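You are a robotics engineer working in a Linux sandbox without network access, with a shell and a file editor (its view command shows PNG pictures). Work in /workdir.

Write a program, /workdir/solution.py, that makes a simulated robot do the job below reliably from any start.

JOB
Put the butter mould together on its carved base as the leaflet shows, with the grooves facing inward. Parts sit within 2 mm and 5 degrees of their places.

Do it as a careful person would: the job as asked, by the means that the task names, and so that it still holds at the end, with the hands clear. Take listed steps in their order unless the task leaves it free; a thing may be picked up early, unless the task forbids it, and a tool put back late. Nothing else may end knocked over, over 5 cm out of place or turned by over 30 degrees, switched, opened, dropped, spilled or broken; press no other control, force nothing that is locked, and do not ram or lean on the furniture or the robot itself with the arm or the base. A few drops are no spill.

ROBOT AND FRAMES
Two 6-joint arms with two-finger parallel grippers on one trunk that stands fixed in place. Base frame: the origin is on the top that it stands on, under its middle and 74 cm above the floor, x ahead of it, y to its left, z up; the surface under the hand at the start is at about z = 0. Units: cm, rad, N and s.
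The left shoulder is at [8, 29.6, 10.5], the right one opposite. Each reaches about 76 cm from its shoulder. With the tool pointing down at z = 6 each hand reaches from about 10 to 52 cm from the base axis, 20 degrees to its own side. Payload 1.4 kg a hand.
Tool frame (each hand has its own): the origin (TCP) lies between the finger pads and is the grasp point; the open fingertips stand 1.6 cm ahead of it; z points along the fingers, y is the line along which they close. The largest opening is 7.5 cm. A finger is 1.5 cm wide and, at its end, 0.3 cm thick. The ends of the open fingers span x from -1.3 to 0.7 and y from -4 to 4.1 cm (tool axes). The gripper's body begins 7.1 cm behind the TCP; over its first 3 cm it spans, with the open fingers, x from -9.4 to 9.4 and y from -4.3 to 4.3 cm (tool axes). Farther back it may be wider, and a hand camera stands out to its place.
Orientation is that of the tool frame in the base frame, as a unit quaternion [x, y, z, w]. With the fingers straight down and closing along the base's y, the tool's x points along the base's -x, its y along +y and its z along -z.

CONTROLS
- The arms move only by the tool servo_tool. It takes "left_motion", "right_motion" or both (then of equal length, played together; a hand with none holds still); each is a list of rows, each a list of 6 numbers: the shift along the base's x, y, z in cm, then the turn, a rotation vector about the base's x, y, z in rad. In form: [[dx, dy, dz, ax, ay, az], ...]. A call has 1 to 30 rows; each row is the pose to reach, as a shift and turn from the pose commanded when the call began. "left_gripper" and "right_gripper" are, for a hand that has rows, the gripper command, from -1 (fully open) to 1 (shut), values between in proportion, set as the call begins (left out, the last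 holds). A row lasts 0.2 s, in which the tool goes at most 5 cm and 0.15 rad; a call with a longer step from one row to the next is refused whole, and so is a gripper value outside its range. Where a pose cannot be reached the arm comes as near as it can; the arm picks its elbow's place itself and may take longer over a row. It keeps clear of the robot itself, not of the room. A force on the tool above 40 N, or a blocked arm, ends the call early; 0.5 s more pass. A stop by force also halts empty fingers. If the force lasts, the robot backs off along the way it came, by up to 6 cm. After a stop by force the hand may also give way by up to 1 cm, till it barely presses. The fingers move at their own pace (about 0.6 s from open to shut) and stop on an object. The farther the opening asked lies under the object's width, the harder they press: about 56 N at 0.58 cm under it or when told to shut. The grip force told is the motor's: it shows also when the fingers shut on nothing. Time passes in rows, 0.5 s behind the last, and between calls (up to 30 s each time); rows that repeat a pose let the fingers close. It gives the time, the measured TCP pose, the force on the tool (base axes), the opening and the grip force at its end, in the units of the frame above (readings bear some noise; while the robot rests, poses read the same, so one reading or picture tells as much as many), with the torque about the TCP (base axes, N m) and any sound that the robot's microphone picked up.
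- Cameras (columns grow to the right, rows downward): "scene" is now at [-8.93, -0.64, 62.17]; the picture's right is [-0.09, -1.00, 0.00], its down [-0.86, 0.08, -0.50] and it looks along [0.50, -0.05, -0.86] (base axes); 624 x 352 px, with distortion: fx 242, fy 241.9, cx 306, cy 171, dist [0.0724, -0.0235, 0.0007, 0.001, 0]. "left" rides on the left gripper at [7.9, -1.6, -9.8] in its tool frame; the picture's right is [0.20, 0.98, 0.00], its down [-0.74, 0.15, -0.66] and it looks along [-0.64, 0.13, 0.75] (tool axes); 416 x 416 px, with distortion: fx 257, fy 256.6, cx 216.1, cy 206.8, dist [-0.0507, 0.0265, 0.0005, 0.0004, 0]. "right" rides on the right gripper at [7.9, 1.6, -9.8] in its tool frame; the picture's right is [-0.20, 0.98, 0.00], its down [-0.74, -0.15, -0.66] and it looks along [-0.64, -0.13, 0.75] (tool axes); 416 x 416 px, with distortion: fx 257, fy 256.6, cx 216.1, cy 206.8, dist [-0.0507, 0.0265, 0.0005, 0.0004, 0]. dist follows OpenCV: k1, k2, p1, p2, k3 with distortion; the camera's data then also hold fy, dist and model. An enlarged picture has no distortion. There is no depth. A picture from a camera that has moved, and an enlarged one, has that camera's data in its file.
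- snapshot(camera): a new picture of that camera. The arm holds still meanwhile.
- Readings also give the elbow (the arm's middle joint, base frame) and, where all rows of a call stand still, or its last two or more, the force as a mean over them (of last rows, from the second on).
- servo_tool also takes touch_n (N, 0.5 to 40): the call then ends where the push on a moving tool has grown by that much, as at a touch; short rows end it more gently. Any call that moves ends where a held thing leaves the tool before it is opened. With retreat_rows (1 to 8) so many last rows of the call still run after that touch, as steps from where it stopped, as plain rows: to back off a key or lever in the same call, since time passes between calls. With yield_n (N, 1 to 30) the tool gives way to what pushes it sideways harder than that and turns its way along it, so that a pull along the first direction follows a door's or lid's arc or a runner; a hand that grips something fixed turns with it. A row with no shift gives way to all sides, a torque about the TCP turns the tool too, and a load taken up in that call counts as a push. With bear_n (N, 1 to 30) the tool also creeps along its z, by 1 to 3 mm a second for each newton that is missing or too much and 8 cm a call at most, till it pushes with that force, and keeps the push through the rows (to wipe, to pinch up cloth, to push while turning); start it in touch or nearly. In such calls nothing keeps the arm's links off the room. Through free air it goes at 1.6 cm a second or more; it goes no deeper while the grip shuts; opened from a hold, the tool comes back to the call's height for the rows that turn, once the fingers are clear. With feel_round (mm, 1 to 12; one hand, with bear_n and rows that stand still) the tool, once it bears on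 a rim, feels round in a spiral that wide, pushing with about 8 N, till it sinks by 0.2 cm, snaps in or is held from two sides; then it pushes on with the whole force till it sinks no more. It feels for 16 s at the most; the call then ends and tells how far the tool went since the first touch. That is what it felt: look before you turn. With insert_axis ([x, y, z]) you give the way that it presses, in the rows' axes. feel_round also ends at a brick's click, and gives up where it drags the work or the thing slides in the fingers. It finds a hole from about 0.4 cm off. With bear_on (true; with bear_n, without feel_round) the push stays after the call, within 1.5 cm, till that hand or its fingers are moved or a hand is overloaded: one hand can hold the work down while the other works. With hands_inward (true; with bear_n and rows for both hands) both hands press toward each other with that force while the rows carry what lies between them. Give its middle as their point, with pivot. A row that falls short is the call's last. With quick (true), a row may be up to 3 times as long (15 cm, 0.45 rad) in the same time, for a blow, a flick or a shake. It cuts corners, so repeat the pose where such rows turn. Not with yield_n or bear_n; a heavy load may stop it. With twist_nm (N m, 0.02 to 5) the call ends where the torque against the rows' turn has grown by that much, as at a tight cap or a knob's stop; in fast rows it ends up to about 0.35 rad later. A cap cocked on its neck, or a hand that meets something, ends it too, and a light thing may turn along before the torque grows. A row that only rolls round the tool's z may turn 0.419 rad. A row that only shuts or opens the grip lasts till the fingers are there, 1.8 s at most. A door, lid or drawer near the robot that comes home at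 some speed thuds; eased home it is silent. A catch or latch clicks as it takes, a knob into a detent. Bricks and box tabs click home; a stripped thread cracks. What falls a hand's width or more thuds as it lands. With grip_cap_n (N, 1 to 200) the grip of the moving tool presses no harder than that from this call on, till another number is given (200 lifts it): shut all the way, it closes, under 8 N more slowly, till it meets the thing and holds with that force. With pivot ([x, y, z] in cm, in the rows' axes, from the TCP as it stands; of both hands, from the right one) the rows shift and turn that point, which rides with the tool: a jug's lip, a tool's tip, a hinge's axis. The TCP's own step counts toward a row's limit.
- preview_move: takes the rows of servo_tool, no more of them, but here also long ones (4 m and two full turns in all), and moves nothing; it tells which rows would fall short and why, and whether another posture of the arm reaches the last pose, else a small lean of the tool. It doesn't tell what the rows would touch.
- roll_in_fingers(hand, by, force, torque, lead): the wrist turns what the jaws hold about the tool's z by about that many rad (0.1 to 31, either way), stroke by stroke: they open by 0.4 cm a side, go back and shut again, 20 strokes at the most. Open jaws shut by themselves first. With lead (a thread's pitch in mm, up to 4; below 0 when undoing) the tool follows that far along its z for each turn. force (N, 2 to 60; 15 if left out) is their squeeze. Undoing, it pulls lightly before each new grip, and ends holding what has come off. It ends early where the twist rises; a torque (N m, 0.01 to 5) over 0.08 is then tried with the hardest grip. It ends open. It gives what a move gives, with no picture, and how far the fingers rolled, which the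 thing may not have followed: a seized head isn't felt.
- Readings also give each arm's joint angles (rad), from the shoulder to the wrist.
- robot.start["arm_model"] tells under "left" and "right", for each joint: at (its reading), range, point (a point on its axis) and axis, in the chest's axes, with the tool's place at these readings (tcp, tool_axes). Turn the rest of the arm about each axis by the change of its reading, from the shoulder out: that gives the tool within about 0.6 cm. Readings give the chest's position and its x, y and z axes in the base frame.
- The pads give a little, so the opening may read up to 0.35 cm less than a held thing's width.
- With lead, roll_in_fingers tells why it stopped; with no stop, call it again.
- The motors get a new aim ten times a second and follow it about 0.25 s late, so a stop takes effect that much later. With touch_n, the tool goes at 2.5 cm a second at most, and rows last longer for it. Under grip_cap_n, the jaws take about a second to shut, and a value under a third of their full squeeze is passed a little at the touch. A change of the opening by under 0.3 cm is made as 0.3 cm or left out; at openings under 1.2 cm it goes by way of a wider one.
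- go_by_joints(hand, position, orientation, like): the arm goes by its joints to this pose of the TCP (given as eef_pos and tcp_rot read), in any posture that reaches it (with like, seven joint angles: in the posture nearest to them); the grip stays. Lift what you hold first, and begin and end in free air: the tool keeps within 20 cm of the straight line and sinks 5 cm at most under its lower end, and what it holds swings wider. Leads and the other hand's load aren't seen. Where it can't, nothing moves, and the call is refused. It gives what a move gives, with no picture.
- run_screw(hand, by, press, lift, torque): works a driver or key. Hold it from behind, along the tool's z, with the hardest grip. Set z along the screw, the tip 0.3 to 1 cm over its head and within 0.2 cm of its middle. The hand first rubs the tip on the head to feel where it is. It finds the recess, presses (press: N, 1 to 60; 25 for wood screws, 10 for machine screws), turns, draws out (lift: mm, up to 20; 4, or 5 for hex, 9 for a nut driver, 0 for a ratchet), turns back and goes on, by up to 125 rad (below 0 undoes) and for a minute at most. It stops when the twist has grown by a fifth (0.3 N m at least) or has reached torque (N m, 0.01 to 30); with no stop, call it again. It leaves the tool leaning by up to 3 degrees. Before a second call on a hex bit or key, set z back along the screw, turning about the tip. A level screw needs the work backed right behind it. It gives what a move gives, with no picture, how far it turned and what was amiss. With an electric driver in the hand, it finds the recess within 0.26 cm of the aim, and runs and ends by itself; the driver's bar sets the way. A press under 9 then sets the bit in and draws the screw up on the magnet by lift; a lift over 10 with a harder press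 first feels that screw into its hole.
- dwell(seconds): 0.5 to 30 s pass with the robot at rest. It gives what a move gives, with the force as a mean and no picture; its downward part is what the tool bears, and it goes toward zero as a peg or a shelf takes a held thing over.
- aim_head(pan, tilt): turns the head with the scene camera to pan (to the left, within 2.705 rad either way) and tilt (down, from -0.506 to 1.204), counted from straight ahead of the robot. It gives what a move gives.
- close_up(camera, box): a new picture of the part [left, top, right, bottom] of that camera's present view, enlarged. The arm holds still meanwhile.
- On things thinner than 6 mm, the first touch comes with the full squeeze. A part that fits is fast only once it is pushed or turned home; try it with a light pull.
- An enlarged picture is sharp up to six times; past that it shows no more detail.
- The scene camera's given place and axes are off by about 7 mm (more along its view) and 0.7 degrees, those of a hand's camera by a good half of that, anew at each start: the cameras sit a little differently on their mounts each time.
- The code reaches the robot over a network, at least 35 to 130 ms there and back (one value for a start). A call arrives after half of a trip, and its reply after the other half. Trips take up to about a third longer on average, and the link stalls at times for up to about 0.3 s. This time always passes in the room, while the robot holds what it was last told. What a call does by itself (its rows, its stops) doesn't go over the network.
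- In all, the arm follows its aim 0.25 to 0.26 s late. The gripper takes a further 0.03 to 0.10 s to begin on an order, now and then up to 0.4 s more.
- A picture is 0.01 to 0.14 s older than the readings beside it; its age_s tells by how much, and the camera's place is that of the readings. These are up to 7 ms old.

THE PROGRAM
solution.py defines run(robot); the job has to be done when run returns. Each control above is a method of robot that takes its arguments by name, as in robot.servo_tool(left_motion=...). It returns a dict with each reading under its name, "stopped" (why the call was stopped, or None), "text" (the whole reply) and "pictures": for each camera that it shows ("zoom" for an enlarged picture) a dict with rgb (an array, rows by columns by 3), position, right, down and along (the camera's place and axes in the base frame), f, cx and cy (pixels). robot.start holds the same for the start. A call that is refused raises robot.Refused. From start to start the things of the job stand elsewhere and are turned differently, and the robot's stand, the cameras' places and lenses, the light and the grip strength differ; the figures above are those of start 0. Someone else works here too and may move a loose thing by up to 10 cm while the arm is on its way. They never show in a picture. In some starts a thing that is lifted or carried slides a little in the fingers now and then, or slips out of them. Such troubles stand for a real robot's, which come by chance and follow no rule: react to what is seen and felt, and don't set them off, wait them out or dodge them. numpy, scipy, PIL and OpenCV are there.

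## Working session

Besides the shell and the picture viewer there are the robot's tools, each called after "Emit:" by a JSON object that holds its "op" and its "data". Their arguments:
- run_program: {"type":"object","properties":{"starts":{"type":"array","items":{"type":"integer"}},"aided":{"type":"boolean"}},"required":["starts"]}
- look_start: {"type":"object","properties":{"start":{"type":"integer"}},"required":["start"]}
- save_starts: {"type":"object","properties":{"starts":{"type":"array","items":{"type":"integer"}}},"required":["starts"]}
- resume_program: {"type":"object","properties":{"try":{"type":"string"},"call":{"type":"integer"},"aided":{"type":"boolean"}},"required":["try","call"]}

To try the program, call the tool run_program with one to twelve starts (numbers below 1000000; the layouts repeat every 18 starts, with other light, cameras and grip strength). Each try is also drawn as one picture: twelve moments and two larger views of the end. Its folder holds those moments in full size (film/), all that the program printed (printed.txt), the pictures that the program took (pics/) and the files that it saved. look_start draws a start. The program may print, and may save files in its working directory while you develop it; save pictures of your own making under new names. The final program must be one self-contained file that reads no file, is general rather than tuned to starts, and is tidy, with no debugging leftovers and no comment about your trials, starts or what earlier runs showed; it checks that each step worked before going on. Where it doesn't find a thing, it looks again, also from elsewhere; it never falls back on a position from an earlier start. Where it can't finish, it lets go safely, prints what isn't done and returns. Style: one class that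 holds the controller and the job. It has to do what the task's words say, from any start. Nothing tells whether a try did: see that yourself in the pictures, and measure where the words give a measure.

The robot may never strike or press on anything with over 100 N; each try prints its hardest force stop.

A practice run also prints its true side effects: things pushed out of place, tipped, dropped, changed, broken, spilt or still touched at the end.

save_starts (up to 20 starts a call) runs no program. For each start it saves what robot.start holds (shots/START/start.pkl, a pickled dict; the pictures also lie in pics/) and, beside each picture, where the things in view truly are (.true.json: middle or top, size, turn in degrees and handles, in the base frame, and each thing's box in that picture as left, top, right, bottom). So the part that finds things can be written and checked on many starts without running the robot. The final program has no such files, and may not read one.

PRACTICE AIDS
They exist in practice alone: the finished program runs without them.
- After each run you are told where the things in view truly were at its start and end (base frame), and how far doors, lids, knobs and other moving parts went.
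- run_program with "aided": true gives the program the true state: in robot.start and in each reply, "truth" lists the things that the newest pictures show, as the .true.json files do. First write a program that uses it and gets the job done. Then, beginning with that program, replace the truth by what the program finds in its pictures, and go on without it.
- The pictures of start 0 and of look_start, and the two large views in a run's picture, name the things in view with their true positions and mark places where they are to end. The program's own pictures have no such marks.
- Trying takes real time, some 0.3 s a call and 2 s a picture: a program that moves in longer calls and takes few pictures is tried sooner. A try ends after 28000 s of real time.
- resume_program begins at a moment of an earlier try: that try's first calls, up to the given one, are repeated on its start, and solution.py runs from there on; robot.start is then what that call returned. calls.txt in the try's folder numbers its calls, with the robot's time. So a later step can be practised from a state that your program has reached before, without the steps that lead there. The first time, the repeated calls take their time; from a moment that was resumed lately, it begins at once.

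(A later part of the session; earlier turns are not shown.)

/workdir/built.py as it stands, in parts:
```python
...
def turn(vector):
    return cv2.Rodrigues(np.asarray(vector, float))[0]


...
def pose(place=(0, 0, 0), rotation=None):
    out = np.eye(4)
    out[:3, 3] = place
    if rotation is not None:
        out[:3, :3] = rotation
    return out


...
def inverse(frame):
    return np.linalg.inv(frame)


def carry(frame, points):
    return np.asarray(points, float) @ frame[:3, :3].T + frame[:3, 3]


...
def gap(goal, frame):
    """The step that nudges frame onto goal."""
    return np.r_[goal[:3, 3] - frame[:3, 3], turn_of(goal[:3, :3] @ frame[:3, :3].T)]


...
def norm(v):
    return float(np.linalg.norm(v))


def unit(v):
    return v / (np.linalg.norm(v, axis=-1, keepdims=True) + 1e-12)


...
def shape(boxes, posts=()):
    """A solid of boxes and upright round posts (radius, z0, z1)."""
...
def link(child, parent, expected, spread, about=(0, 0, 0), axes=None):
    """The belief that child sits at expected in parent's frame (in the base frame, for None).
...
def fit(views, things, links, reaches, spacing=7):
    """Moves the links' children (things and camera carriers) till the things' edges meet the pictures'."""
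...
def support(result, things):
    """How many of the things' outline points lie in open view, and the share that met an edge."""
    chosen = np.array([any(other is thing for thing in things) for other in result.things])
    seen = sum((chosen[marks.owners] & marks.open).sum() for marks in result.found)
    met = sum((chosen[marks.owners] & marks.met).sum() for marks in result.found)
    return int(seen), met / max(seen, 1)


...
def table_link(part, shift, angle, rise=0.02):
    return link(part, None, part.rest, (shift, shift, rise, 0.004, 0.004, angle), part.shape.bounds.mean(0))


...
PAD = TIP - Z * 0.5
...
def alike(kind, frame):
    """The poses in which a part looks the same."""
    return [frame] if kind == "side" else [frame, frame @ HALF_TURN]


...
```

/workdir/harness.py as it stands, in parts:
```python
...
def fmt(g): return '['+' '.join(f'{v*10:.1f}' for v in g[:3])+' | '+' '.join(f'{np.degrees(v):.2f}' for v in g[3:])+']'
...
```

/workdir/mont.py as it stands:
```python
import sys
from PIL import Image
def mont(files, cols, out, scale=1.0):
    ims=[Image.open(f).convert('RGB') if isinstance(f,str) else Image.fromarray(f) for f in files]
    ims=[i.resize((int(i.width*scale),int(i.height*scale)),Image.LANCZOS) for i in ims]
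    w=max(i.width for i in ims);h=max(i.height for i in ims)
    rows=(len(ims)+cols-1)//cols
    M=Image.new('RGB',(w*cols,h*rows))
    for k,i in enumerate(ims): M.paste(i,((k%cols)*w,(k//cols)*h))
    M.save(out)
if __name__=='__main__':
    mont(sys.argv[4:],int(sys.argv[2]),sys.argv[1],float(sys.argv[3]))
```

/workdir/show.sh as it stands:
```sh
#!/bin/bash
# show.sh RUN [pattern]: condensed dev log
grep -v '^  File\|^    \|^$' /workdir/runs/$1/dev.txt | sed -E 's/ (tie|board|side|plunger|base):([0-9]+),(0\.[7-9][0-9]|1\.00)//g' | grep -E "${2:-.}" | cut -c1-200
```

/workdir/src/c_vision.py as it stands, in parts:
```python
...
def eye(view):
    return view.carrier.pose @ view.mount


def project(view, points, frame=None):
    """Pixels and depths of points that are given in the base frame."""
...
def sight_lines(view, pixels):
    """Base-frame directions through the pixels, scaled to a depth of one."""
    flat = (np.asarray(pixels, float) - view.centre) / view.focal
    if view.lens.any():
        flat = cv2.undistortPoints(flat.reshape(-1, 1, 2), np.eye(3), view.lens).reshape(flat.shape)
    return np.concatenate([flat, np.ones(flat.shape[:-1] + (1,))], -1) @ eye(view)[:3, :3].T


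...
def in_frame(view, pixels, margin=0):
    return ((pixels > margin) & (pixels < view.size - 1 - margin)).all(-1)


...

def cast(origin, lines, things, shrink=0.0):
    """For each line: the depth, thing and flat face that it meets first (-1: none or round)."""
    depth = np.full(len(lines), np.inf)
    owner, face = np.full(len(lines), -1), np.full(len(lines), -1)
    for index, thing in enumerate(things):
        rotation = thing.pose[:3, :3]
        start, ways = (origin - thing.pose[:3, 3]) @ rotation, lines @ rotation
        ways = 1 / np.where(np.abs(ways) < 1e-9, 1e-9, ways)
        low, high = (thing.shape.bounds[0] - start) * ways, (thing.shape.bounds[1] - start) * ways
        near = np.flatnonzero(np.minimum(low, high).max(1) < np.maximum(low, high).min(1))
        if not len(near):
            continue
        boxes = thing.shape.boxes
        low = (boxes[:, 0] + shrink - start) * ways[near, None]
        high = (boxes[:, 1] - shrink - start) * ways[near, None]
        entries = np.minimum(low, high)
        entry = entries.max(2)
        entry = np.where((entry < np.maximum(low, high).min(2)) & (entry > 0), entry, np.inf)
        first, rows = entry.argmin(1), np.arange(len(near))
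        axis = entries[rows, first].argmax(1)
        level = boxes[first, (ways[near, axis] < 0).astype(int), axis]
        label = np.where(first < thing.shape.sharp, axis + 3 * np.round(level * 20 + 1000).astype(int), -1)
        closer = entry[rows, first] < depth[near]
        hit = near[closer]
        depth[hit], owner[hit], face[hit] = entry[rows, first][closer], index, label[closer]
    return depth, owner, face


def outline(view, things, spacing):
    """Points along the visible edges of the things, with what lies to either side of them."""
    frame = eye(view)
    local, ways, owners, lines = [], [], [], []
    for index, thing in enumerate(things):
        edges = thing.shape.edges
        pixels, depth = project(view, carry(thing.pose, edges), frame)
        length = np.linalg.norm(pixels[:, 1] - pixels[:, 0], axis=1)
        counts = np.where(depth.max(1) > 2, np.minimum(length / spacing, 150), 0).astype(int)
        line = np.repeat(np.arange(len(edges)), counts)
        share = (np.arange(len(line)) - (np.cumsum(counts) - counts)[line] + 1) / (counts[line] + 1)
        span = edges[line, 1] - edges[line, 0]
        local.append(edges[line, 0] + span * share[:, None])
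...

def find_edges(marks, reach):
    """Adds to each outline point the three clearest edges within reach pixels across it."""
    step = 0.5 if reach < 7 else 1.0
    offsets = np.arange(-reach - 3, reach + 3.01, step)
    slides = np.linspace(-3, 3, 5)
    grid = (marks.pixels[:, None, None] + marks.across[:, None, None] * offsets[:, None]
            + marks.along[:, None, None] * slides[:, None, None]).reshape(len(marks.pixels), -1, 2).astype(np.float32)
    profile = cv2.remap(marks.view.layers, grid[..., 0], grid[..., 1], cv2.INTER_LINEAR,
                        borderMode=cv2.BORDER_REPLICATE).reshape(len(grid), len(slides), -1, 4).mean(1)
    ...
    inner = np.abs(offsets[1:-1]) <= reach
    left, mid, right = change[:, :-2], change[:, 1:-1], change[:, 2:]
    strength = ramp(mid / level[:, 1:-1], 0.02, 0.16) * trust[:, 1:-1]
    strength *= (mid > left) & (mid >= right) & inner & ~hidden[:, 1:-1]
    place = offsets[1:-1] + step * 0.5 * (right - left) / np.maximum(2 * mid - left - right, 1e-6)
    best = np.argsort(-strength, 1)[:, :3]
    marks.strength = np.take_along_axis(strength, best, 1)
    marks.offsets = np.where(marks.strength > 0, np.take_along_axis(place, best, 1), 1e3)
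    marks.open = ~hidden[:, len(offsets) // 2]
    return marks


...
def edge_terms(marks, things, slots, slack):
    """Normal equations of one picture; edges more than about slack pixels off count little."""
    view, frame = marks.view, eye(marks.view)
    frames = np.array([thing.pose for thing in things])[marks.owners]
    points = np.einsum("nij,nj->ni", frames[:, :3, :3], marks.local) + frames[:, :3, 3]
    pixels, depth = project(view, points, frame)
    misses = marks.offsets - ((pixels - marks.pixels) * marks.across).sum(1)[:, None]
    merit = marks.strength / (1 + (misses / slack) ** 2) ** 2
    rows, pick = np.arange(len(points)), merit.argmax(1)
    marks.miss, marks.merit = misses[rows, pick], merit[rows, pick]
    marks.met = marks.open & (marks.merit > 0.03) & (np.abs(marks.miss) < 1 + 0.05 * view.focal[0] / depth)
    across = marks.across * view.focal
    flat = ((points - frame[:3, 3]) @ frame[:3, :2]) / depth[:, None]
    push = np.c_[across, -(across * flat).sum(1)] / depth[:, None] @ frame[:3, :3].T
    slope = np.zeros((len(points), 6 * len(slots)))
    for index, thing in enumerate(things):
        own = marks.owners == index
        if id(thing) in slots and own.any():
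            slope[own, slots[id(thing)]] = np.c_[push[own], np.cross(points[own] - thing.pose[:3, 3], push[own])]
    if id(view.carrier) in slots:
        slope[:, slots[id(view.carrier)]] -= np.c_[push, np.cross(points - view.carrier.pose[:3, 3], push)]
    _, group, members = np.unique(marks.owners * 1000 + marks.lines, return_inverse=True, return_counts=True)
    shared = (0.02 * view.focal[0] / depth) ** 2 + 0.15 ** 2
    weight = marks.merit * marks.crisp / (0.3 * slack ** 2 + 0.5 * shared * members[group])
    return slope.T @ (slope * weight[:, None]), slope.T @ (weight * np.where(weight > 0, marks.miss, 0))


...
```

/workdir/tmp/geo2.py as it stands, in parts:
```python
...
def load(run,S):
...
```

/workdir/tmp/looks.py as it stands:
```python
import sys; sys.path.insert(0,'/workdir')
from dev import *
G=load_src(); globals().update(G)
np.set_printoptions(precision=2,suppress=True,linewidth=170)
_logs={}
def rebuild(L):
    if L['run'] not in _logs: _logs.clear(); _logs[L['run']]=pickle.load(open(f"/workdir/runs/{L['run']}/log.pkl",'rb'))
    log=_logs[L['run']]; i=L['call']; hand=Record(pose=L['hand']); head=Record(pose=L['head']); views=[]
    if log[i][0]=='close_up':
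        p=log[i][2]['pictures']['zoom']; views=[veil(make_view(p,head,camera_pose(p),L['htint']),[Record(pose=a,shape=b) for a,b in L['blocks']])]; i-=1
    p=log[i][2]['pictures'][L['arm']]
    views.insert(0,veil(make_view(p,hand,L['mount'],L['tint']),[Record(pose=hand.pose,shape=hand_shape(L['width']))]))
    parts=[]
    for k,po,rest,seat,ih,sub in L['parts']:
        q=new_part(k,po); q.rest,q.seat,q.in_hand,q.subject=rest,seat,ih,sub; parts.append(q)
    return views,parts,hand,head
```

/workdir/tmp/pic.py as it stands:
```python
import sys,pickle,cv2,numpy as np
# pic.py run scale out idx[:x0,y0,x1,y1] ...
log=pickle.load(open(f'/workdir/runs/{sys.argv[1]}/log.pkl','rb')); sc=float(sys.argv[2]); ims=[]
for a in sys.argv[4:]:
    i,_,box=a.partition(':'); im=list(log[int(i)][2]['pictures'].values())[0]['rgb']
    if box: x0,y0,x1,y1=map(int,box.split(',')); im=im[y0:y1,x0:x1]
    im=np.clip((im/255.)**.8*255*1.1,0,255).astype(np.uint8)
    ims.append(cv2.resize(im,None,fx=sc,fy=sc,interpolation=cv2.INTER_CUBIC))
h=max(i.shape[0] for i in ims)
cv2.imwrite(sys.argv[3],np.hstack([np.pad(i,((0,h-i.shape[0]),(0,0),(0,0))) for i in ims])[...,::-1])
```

```bash
cd /workdir/tmp && cat > seat1.py <<'E'
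from looks import *
from harness import fmt
Ls=[L for L in pickle.load(open('/workdir/tmp/looks012.pkl','rb')) if L['ok'][1]>.6 and L['scene']]
for L in Ls:
    if not any(p[0]=='tie' and p[3] is not None for p in L['parts']): continue
    if any(p[4] is not None for p in L['parts']): continue
    views,parts,hand,head=rebuild(L)
    base=[p for p in parts if p.kind=='base'][0]
    links=[link(p,base,inverse(base.pose)@p.pose,(.3,.3,.3,.05,.1,.05)) if p.seat is not None else table_link(p,.2,.02) for p in parts]+[link(hand,None,hand.pose,(.2,)*3+(.01,)*3),link(head,None,head.pose,(.3,)*3+(.005,)*3)]
    res=fit(views,parts,links,(6,4,3,2,2),4)
    print(L['run'],L['call'],' '.join(p.kind[0]+fmt(min((gap(inverse(base.pose)@p.pose@pose(p.shape.bounds.mean(0)),q@pose(p.shape.bounds.mean(0))) for q in alike(p.kind,p.seat)),key=norm))+f"{p.seat[0,3]:+.0f} {support(res,[p])[0]},{support(res,[p])[1]:.2f}" for p in parts if p.seat is not None and p.kind in('tie','plunger')))
E
python3 seat1.py
```

```text
012_start12 169 t[-0.1 -0.9 0.6 | -0.02 -0.78 0.08]+7 87,0.99
012_start12 197 t[-0.7 -3.5 -2.4 | 1.21 0.54 -0.03]+7 65,0.72 t[-0.2 -0.2 1.3 | 0.28 0.09 0.34]-7 130,0.93
012_start12 260 t[-0.9 -1.9 0.2 | 0.36 -0.78 0.15]+7 46,0.91 p[1.8 2.3 1.2 | -1.32 0.13 -0.32]+0 57,0.95 t[-0.6 -0.0 0.9 | 0.74 0.21 0.10]-7 128,0.85
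012_start9 166 t[-1.4 1.5 2.3 | 0.06 0.30 0.24]+7 133,0.98
012_start9 217 t[-1.5 0.6 1.7 | -0.44 -0.41 0.87]+7 79,0.97 t[0.2 0.8 2.8 | 0.73 -0.10 -0.08]-7 135,0.93
012_start9 245 t[-1.2 0.7 2.4 | -0.47 0.47 0.33]+7 163,0.87 p[-0.5 1.8 1.1 | -0.11 0.01 -0.15]+0 43,0.88 t[-3.1 0.1 -1.2 | 0.57 -1.32 -0.65]-7 105,0.90
012_start2 165 t[0.3 0.1 1.8 | 0.13 1.32 -0.11]-7 126,0.90
012_start2 195 t[1.0 -2.2 -0.5 | 0.18 -1.49 -0.51]-7 62,0.90 t[-2.9 -0.7 3.6 | 0.52 23.43 0.46]+7 183,0.97
012_start2 224 t[1.3 -0.5 0.4 | -1.08 -0.37 -0.80]-7 153,0.84 t[-0.3 -1.8 0.2 | -0.73 23.03 -0.91]+7 118,0.92 p[-3.1 -1.0 0.3 | 0.71 -1.96 -0.76]+0 15,0.87
012_start4 162 t[-0.8 -0.3 1.2 | 0.12 0.10 0.16]-7 167,0.95
012_start4 190 t[-0.7 -0.4 1.5 | 0.40 -0.33 0.32]-7 145,0.97 t[0.3 -2.3 1.8 | -0.18 5.37 0.26]+7 135,0.59
012_start4 218 t[-0.7 -0.8 1.5 | 0.36 -0.38 0.22]-7 191,0.94 p[-1.2 -0.2 -0.0 | 0.01 0.20 -0.04]+0 39,0.97 t[-1.2 -1.6 2.5 | 0.42 21.35 -0.06]+7 225,0.95
```

```bash
cd /workdir && for s in 12 9 4; do ./show.sh 012_start$s 'down.*w 1\.0'; done; python3 tmp/pic.py 012_start9 3 tmp/a.png 155:160,40,460,300 166:160,40,460,300;  python3 tmp/pic.py 012_start4 3 tmp/b.png 151:160,40,460,300 218:160,40,460,300; python3 mont.py tmp/c.png 1 1 tmp/a.png tmp/b.png
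```

```text
163 235s down [0.5 -0.0 1.9 | -0.07 -0.43 0.09] F [1.7, 0.1, 3.1] w 1.01
165 235s down seen [0.2 -0.3 1.0 | -0.86 -0.53 0.06] F [1.7, 0.1, 3.1] w 1.01
191 269s down [0.3 -1.0 1.4 | -0.08 -0.37 0.15] F [3.0, -1.6, 2.9] w 1.01
193 269s down seen [0.0 -0.3 1.9 | -0.19 -0.35 0.11] F [3.0, -1.6, 2.9] w 1.01
160 238s down [0.4 2.3 5.1 | 0.53 -0.12 -0.09] F [1.8, 3.2, 5.4] w 1.03
162 238s down seen [-0.3 2.5 4.4 | 0.70 -0.05 0.31] F [1.8, 3.2, 5.4] w 1.03
211 319s down [-0.4 -0.5 2.1 | 0.08 -0.06 0.10] F [1.4, 1.5, 1.9] w 1.03
213 319s down seen [-0.1 0.6 2.7 | 0.00 -0.20 0.17] F [1.4, 1.5, 1.9] w 1.03
156 233s down [-1.2 -0.3 1.7 | -0.06 -0.14 0.04] F [-0.3, -0.4, 3.6] w 1.03
158 233s down seen [-1.0 -0.3 1.5 | 0.03 -0.19 0.04] F [-0.3, -0.4, 3.6] w 1.03
```

View /workdir/tmp/c.png

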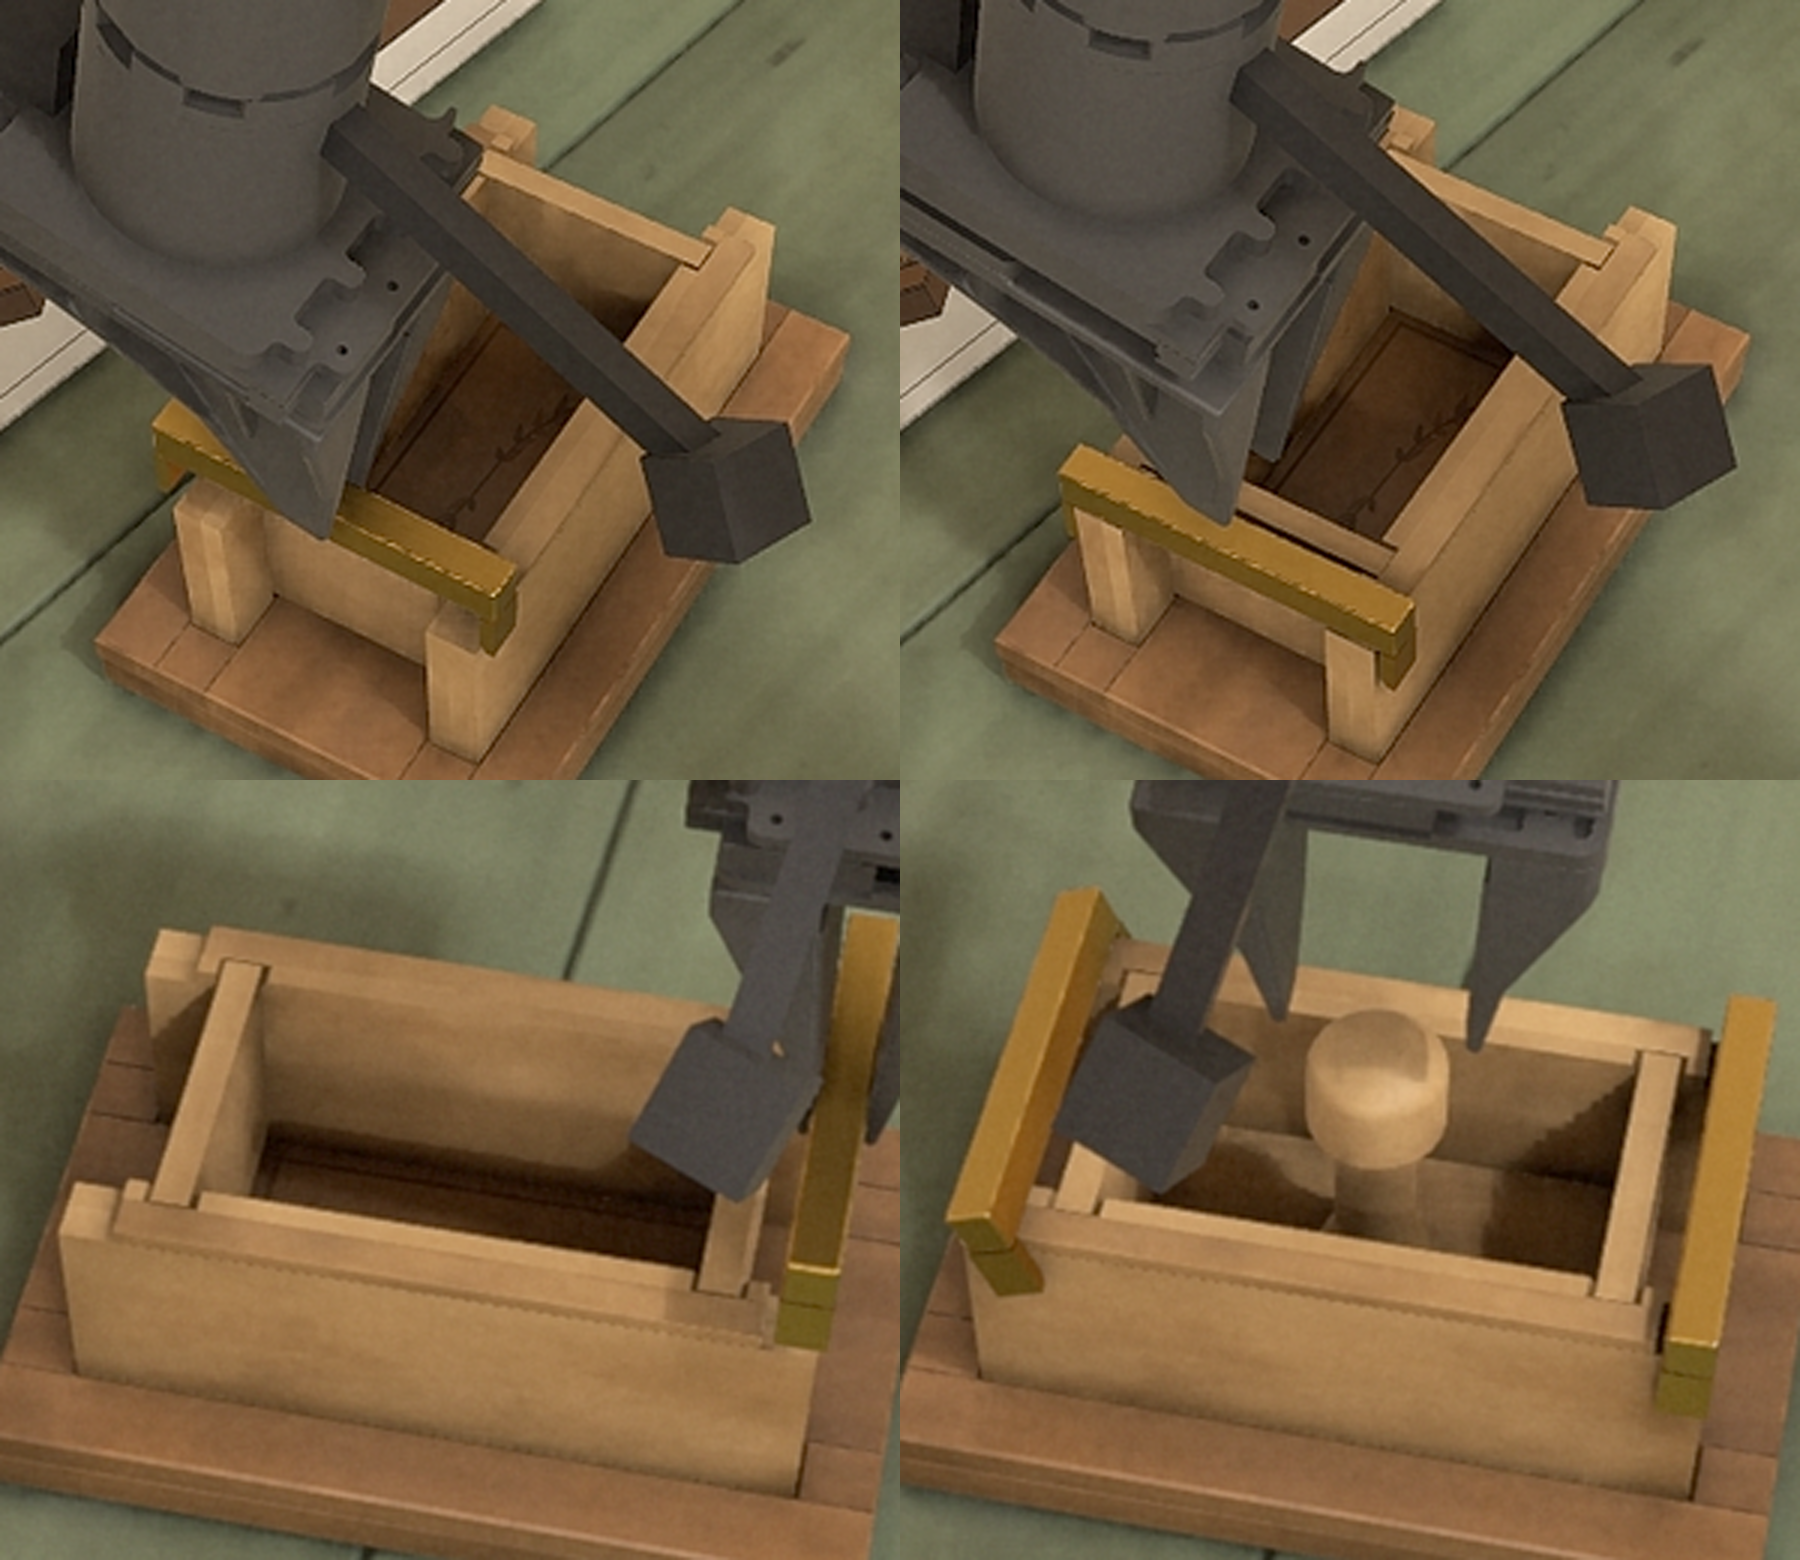

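```bash
cd /workdir && grep -A12 '^197.*seated' runs/012_start12/dev.txt | cut -c1-220 | tail -9; grep -n 'look4[1-6]' runs/012_start2/dev.txt | cut -c1-220;  cd runs/012_start12; python3 ../../mont.py ../../tmp/a.png 4 0.55 look050.jpg look051.jpg look052.jpg look059.jpg ../012_start2/look041.jpg ../012_start2/look042.jpg ../012_start2/look044.jpg ../012_start2/look045.jpg
```

```text
202 278s   look52 l rough=1 hand[-8.3 -1.1 -12.5 | 0.25 2.12 -0.21] st=4.7 plunger:71,0.41
202 278s TROUBLE the plunger is not where it was
208 283s survey: side(40.0,16.4,4.5)S board(46.1,13.2,4.9)S side(46.3,20.1,4.5)S board(40.2,23.3,4.9)S base(43.1,18.3,1.1) tie(39.5,24.7,7.0)S plunger(63.7,24.3,4.2) tie(46.9,11.8,7.0)S
208 283s plan plunger at [63.74 24.31] n=1 left cost 2.8 slant 38 twist 0 pad [0.  0.  7.1] -> seat [0.  0.  2.2]
210 288s   look53 l rough=1 hand[0.6 1.5 2.9 | 0.01 -0.39 0.16] st=0.7 plunger:31,0.90
210 288s plan plunger at [63.73 24.26] n=1 left cost 2.7 slant 38 twist 0 pad [0.  0.  7.1] -> seat [0.  0.  2.2]
213 291s   look54 l rough=1 hand[-0.1 -2.0 -0.2 | -0.03 0.02 -0.26] st=0.5 plunger:36,0.28
213 291s TROUBLE the plunger is not where it was
220 296s survey: side(40.0,16.4,4.5)S board(46.1,13.2,4.9)S side(46.3,20.1,4.5)S board(40.2,23.3,4.9)S base(43.1,18.3,1.1) tie(39.5,24.7,7.0)S plunger(63.7,24.3,4.2) tie(46.9,11.8,7.0)S
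105:167 247s   look41 r rough=1 hand[-0.7 -0.7 6.2 | -0.25 -0.71 0.03] st=1.4 tie:38,1.00
107:170 250s   look42 r rough=1 hand[0.5 0.1 2.1 | -0.13 -0.28 0.10] st=0.7 tie:47,0.89
109:176 259s   look43 r rough=0 hand[-0.0 -0.0 -0.1 | 0.03 0.04 -0.03] st=0.1 tie:41,0.37 load[1.8 -0.5 -3.3 | 0.06 1.46 -0.20]
110:176 259s   look44 r rough=1 hand[-0.0 -0.0 -0.1 | 0.03 0.04 -0.03] st=0.1 tie:41,0.39 load[1.8 -0.5 -3.3 | 0.06 1.48 -0.20]
112:181 271s   look45 r rough=1 hand[-1.2 0.7 -5.1 | 0.22 0.39 -0.16] st=1.5 board:26,1.00 tie:32,0.56 side:45,1.00 side:57,0.98 base:87,0.80 board:14,0.86 load[1.7 -0.5 -3.2 | 0.05 1.38 -0.19]
113:184 273s   look46 r rough=0 hand[-1.0 1.0 -0.1 | -0.17 -0.04 0.28] st=0.8 board:53,0.92 tie:53,0.89 tie:28,0.57 side:129,0.99 side:119,0.98 base:290,0.67 board:33,0.88 load[0.7 -0.1 -2.7 | -0.04 0.77 0.14]
```

View /workdir/tmp/a.png

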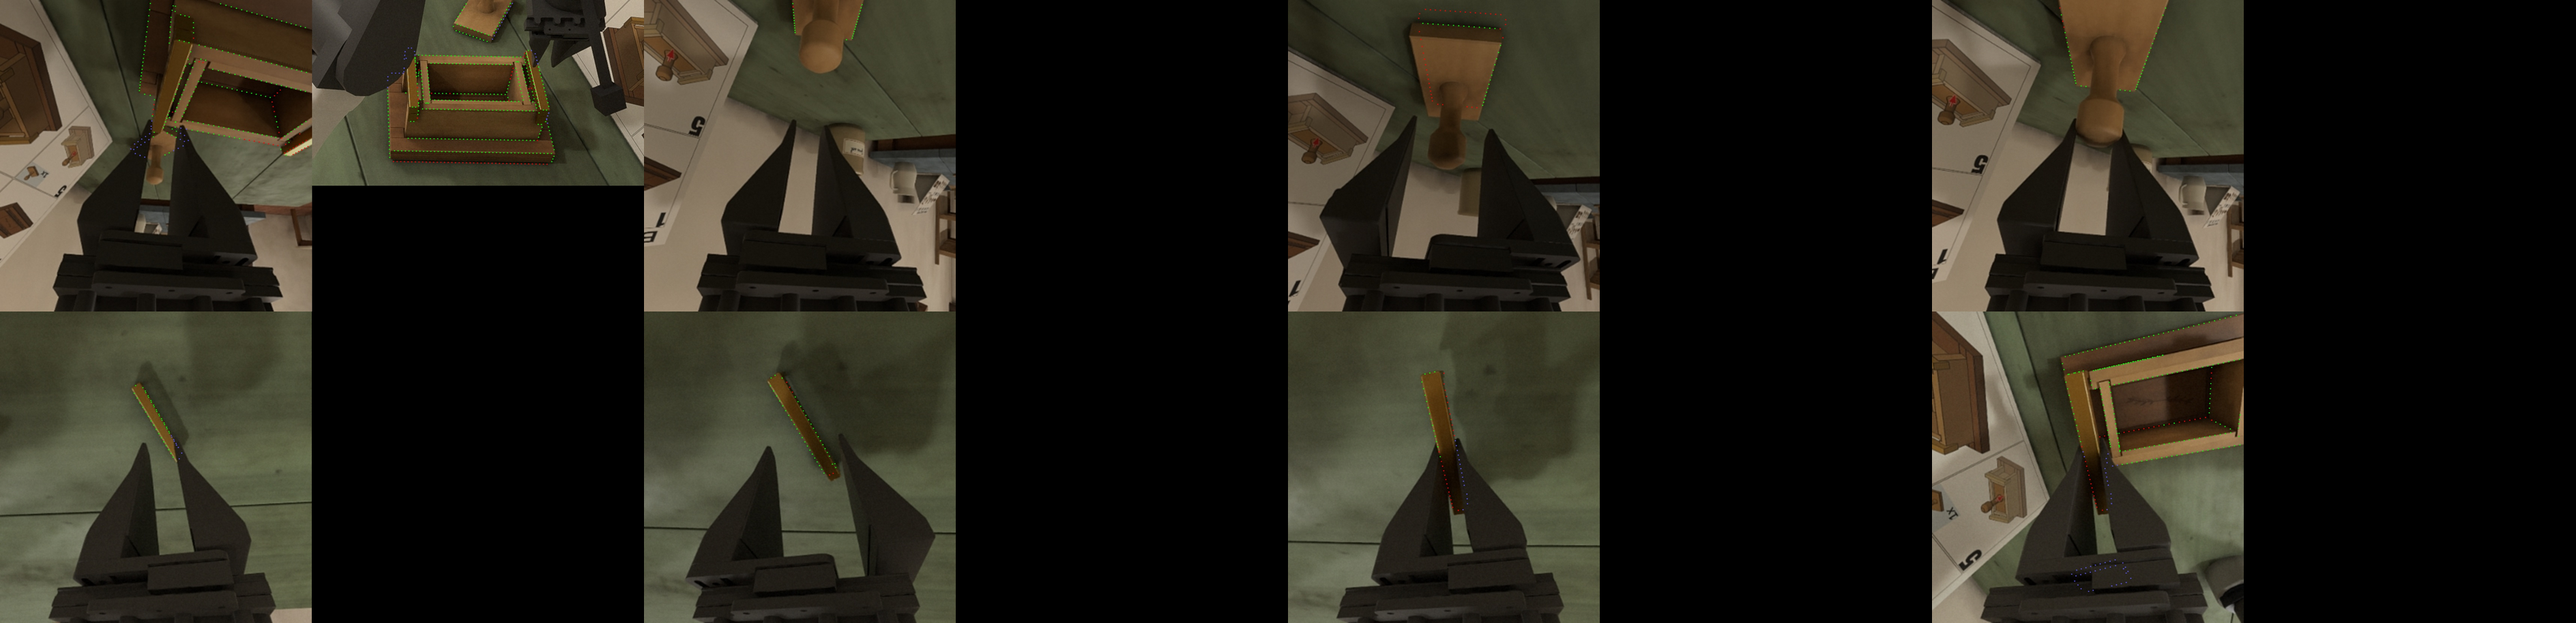

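```bash
cd /workdir && python3 - <<'E'
import cv2,numpy as np
ims=[cv2.resize(cv2.imread(f'runs/012_start2/look0{k}.jpg')[120:580,280:600],None,fx=1.5,fy=1.5) for k in (41,42,44)]
cv2.imwrite('tmp/a.png',np.clip(np.hstack(ims)*1.6,0,255).astype(np.uint8))
E
```

```text
(no output)
```

View /workdir/tmp/a.png

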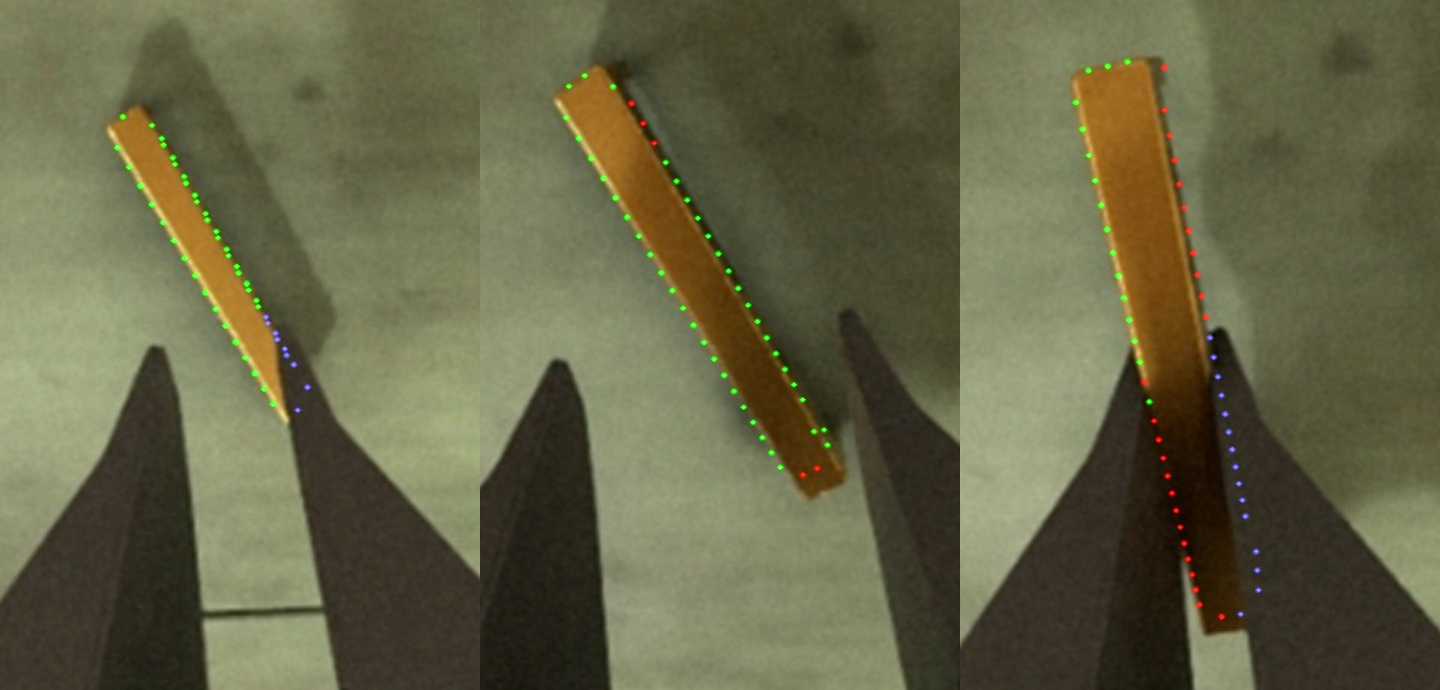

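```bash
cd /workdir && python3 - <<'E'
p='/workdir/src/c_vision.py'; s=open(p).read()
a=s.index("def cast("); b=s.index("def find_edges")
s=s[:a]+'''def cast(origin, lines, things, shrink=0.0):
    """For each line: the depth at which it first meets a thing (or infinity), and a label of the face (or -1)."""
    depth, label = np.full(len(lines), np.inf), np.full(len(lines), -1)
    for index, thing in enumerate(things):
        rotation, boxes = thing.pose[:3, :3], thing.shape.boxes
        start, ways = (origin - thing.pose[:3, 3]) @ rotation, lines @ rotation
        ways = np.where(np.abs(ways) < 1e-9, 1e-9, ways)
        low, high = (thing.shape.bounds[:, None] - start) / ways
        near = np.flatnonzero(np.minimum(low, high).max(1) < np.maximum(low, high).min(1))
        if not len(near):
            continue
        ways = ways[near]
        low, high = (boxes[:, 0] + shrink - start) / ways[:, None], (boxes[:, 1] - shrink - start) / ways[:, None]
        for post in range(thing.shape.sharp, len(boxes)):
            square = (ways[:, :2] ** 2).sum(1)
            middle = -ways[:, :2] @ start[:2] / square
            half = np.maximum(middle ** 2 + ((boxes[post, 1, 0] - shrink) ** 2 - start[:2] @ start[:2]) / square, 0) ** 0.5
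            low[:, post, :2], high[:, post, :2] = (middle - half)[:, None], (middle + half)[:, None]
        entries = np.minimum(low, high)
        entry = entries.max(2)
        entry = np.where((entry < np.maximum(low, high).min(2)) & (entry > 0), entry, np.inf)
        first, rows = entry.argmin(1), np.arange(len(near))
        axis = entries[rows, first].argmax(1)
        level = boxes[first, (ways[rows, axis] < 0).astype(int), axis]
        face = np.where(first < thing.shape.sharp, axis + 3 * np.round(level * 20 + 1000).astype(int), first)
        closer = entry[rows, first] < depth[near]
        depth[near[closer]], label[near[closer]] = entry[rows, first][closer], index * 10000 + face[closer]
    return depth, label


def edges_from(origin, thing):
    """The thing's creases, and the lines where its round posts turn away from the origin."""
    place = carry(inverse(thing.pose), origin)
    edges = list(thing.shape.edges)
    for low, high in thing.shape.boxes[thing.shape.sharp:]:
        angle = np.arccos(min(high[0] / norm(place[:2]), 1))
        for side in (angle, -angle):
            foot = turn(Z * side) @ unit(place * (1, 1, 0)) * high[0]
            edges.append([foot + Z * (low[2] + 0.4), foot + Z * (high[2] - 0.4)])
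    return np.array(edges)


def outline(view, things, spacing):
    """Points along the visible edges of the things, with what lies to either side of them."""
    frame = eye(view)
    local, ways, owners, lines = [], [], [], []
    for index, thing in enumerate(things):
        edges = edges_from(frame[:3, 3], thing)
        pixels, depth = project(view, carry(thing.pose, edges), frame)
        length = np.linalg.norm(pixels[:, 1] - pixels[:, 0], axis=1)
        counts = np.where(depth.max(1) > 2, np.clip(length / spacing, np.minimum(length / 4, 4), 150), 0).astype(int)
        line = np.repeat(np.arange(len(edges)), counts)
        share = (np.arange(len(line)) - (np.cumsum(counts) - counts)[line] + 1) / (counts[line] + 1)
        span = edges[line, 1] - edges[line, 0]
        local.append(edges[line, 0] + span * share[:, None])
        ways.append(unit(span) @ thing.pose[:3, :3].T)
        owners.append(np.full(len(line), index))
        lines.append(line)
    points = np.concatenate([carry(thing.pose, own) for thing, own in zip(things, local)])
    local, ways, owners, lines = map(np.concatenate, (local, ways, owners, lines))
    pixels, depth = project(view, points, frame)
    keep = np.flatnonzero(in_frame(view, pixels, 4) & (depth > 2))
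    keep = keep[cast(frame[:3, 3], points[keep] - frame[:3, 3], things, 0.003)[0] > 0.999]
    local, points, ways, owners, lines, pixels = (a[keep] for a in (local, points, ways, owners, lines, pixels))
    along = unit(project(view, points + 0.01 * ways, frame)[0] - pixels)
    across = along[:, ::-1] * [1, -1]
    probes = pixels[:, None] + across[:, None] * np.array([-6, -3, -0.6, 0.6, 3, 6])[:, None]
    label = np.zeros((0, 6), int)
    if len(pixels):
        label = cast(frame[:3, 3], sight_lines(view, probes.reshape(-1, 2)), things)[1].reshape(-1, 6)
    rim = (label[:, 1:3] < 0).all(1).astype(int) - (label[:, 3:5] < 0).all(1)
    wide = (label[:, 1] == label[:, 2]) & (label[:, 3] == label[:, 4])
    alone = wide & (label[:, 0] == label[:, 2]) & (label[:, 3] == label[:, 5])
    usable = (label[:, 2] != label[:, 3]) & ((rim != 0) | wide)
    bias = np.where(alone, 0.15, np.where(rim != 0, 0.9, 0.4))
    bias = np.hypot(bias, np.where(points[:, 2] < 0.12, 0.1, 0.025) * view.focal[0] / depth[keep])
    return Record(view=view, local=local[usable], owners=owners[usable], lines=lines[usable], pixels=pixels[usable],
                  along=along[usable], across=across[usable], rim=rim[usable], bias=bias[usable])


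'''+s[b:]
s=s.replace("    marks.open = ~hidden[:, len(offsets) // 2]\n","""    middle = len(offsets) // 2
    marks.open = ~hidden[:, middle] & (level[:, middle] > 0.3 * np.median(level))
""")
s=s.replace('''    shared = (0.02 * view.focal[0] / depth) ** 2 + 0.15 ** 2
    weight = marks.merit * marks.crisp / (0.3 * slack ** 2 + 0.5 * shared * members[group])
''','''    scatter = np.where(marks.rim != 0, 0.08, 0.3) * slack ** 2 + 0.1
    weight = marks.merit / (scatter + 0.5 * marks.bias ** 2 * members[group])
''')
s=s.replace("np.abs(marks.miss) < 1 + 0.05 * view.focal[0] / depth)","np.abs(marks.miss) < 1 + 2 * marks.bias)")
open(p,'w').write(s)
E
cat > tmp/ev1.py <<'E'
"""Refits the stored looks from perturbed starts; reports repeatability and support."""
from looks import *
from harness import fmt
import collections
Ls=[L for L in pickle.load(open('/workdir/tmp/looks012.pkl','rb'))]
st=collections.defaultdict(list); t=time.time()
for L in Ls:
    views,parts,hand,head=rebuild(L)
    base=[p for p in parts if p.kind=='base'][0]
    links=[link(hand,None,hand.pose,(.3,)*3+(.012,)*3),link(head,None,head.pose,(.3,)*3+(.005,)*3)]
    for p in parts:
        links.append(link(p,hand,p.in_hand,(.3,.05,.3,.008,.05,.03),carry(inverse(p.in_hand),PAD)) if p.in_hand is not None else link(p,base,p.rest,(.08,.08,.1,.015,.015,.015)) if p.seat is not None else table_link(p,.3,.03))
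    res=fit(views,parts,links,(9,5,3,2))
    for p in parts:
        n,sh=support(res,[p])
        key=(p.kind,'held' if p.in_hand is not None else 'seated' if p.seat is not None else 'subject' if p.subject else 'other')
        if n>10: st[key].append((n,sh))
        if p.subject and sh<.65: print(L['run'],L['call'],key,n,round(sh,2),'hand',fmt(gap(hand.pose,L['hand'])))
        if p.kind=='tie' and L['run']=='012_start2' and p.subject and 160<L['call']<190: print('   ',L['call'],key,n,round(sh,2),'hand',fmt(gap(hand.pose,L['hand'])),np.sqrt(np.diag(res.covariance)[:3])*10)
print(time.time()-t)
for k,v in sorted(st.items()): v=np.array(v); print(k,len(v),'n',np.percentile(v[:,0],[0,10,50]),'share',np.percentile(v[:,1],[0,5,25,50]))
E
cd tmp; python3 ev1.py
```

```text
012_start12 27 ('side', 'held') 141 0.62 hand [-1.6 -1.5 -3.1 | 0.13 0.36 -0.22]
012_start12 146 ('tie', 'subject') 57 0.54 hand [0.0 0.0 0.4 | -0.18 0.09 0.05]
012_start12 202 ('plunger', 'subject') 101 0.4 hand [-2.0 1.4 -6.4 | -0.99 0.17 0.01]
012_start12 213 ('plunger', 'subject') 57 0.16 hand [1.6 -2.0 2.2 | 0.50 -0.12 0.21]
012_start12 225 ('plunger', 'subject') 60 0.32 hand [-0.8 -0.7 0.6 | 0.23 0.03 -0.05]
012_start12 249 ('base', 'subject') 207 0.59 hand [0.2 -0.1 -0.4 | -0.08 -0.13 0.00]
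012_start9 20 ('side', 'subject') 72 0.58 hand [-1.0 -0.8 0.1 | 0.21 -0.28 -0.19]
    161 ('tie', 'held') 53 0.96 hand [0.0 -0.1 0.2 | -0.03 0.04 -0.04] [1.7  1.62 0.53]
    165 ('tie', 'seated') 80 0.9 hand [-0.0 0.1 0.4 | 0.02 0.04 0.01] [1.8  1.79 0.49]
    167 ('tie', 'subject') 42 1.0 hand [-0.9 0.0 1.5 | -0.07 -0.21 0.06] [2.21 2.21 2.72]
    170 ('tie', 'subject') 54 0.87 hand [0.2 -0.0 0.5 | -0.01 -0.08 0.08] [2.15 2.15 2.34]
012_start2 176 ('tie', 'held') 39 0.33 hand [-0.0 0.0 0.0 | 0.01 0.01 -0.01]
    176 ('tie', 'held') 39 0.33 hand [-0.0 0.0 0.0 | 0.01 0.01 -0.01] [3. 3. 3.]
012_start2 176 ('tie', 'held') 39 0.33 hand [-0.0 0.0 0.0 | 0.01 0.01 -0.01]
    176 ('tie', 'held') 39 0.33 hand [-0.0 0.0 0.0 | 0.01 0.01 -0.01] [3. 3. 3.]
012_start2 184 ('tie', 'held') 29 0.62 hand [-0.1 0.2 0.0 | -0.08 0.01 0.01]
    184 ('tie', 'held') 29 0.62 hand [-0.1 0.2 0.0 | -0.08 0.01 0.01] [1.78 1.86 0.98]
    187 ('tie', 'held') 45 0.82 hand [0.3 -0.2 -0.2 | 0.06 0.23 -0.15] [1.77 1.86 0.85]
012_start4 190 ('tie', 'seated') 74 0.61 hand [-0.1 -0.4 -0.1 | 0.03 -0.12 0.13]
32.01912593841553
('base', 'other') 42 n [13.  29.3 65.5] share [0.48 0.5  0.62 0.66]
('base', 'subject') 140 n [ 11.   60.8 227. ] share [0.59 0.72 0.8  0.82]
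('board', 'held') 42 n [20.  28.  50.5] share [0.76 0.81 0.88 0.93]
('board', 'other') 74 n [11.  16.  37.5] share [0.72 0.8  0.97 1.  ]
('board', 'seated') 132 n [11.  18.1 33.5] share [0.56 0.79 0.93 0.98]
('board', 'subject') 16 n [44.  48.5 56.5] share [0.75 0.8  0.89 0.93]
('plunger', 'held') 20 n [ 21.   30.  102.5] share [0.54 0.7  0.86 0.91]
('plunger', 'other') 77 n [12.  16.6 43. ] share [0.63 0.77 0.89 0.94]
('plunger', 'seated') 4 n [28.  29.8 36.5] share [0.87 0.87 0.88 0.9 ]
('plunger', 'subject') 14 n [40.  51.6 60.5] share [0.16 0.26 0.79 0.86]
('side', 'held') 40 n [ 74.   87.7 145.5] share [0.62 0.75 0.86 0.89]
('side', 'other') 21 n [13. 19. 60.] share [0.62 0.67 0.85 0.92]
('side', 'seated') 264 n [ 12.   31.3 120.5] share [0.47 0.78 0.9  0.94]
('side', 'subject') 16 n [ 67.   81.5 110. ] share [0.58 0.67 0.8  0.91]
('tie', 'held') 43 n [24. 30. 47.] share [0.33 0.55 0.77 0.84]
('tie', 'other') 115 n [14.  21.8 41. ] share [0.55 0.72 0.85 0.93]
('tie', 'seated') 65 n [16.  31.4 69. ] share [0.16 0.51 0.82 0.9 ]
('tie', 'subject') 19 n [39.  48.4 60. ] share [0.54 0.66 0.86 0.95]
```

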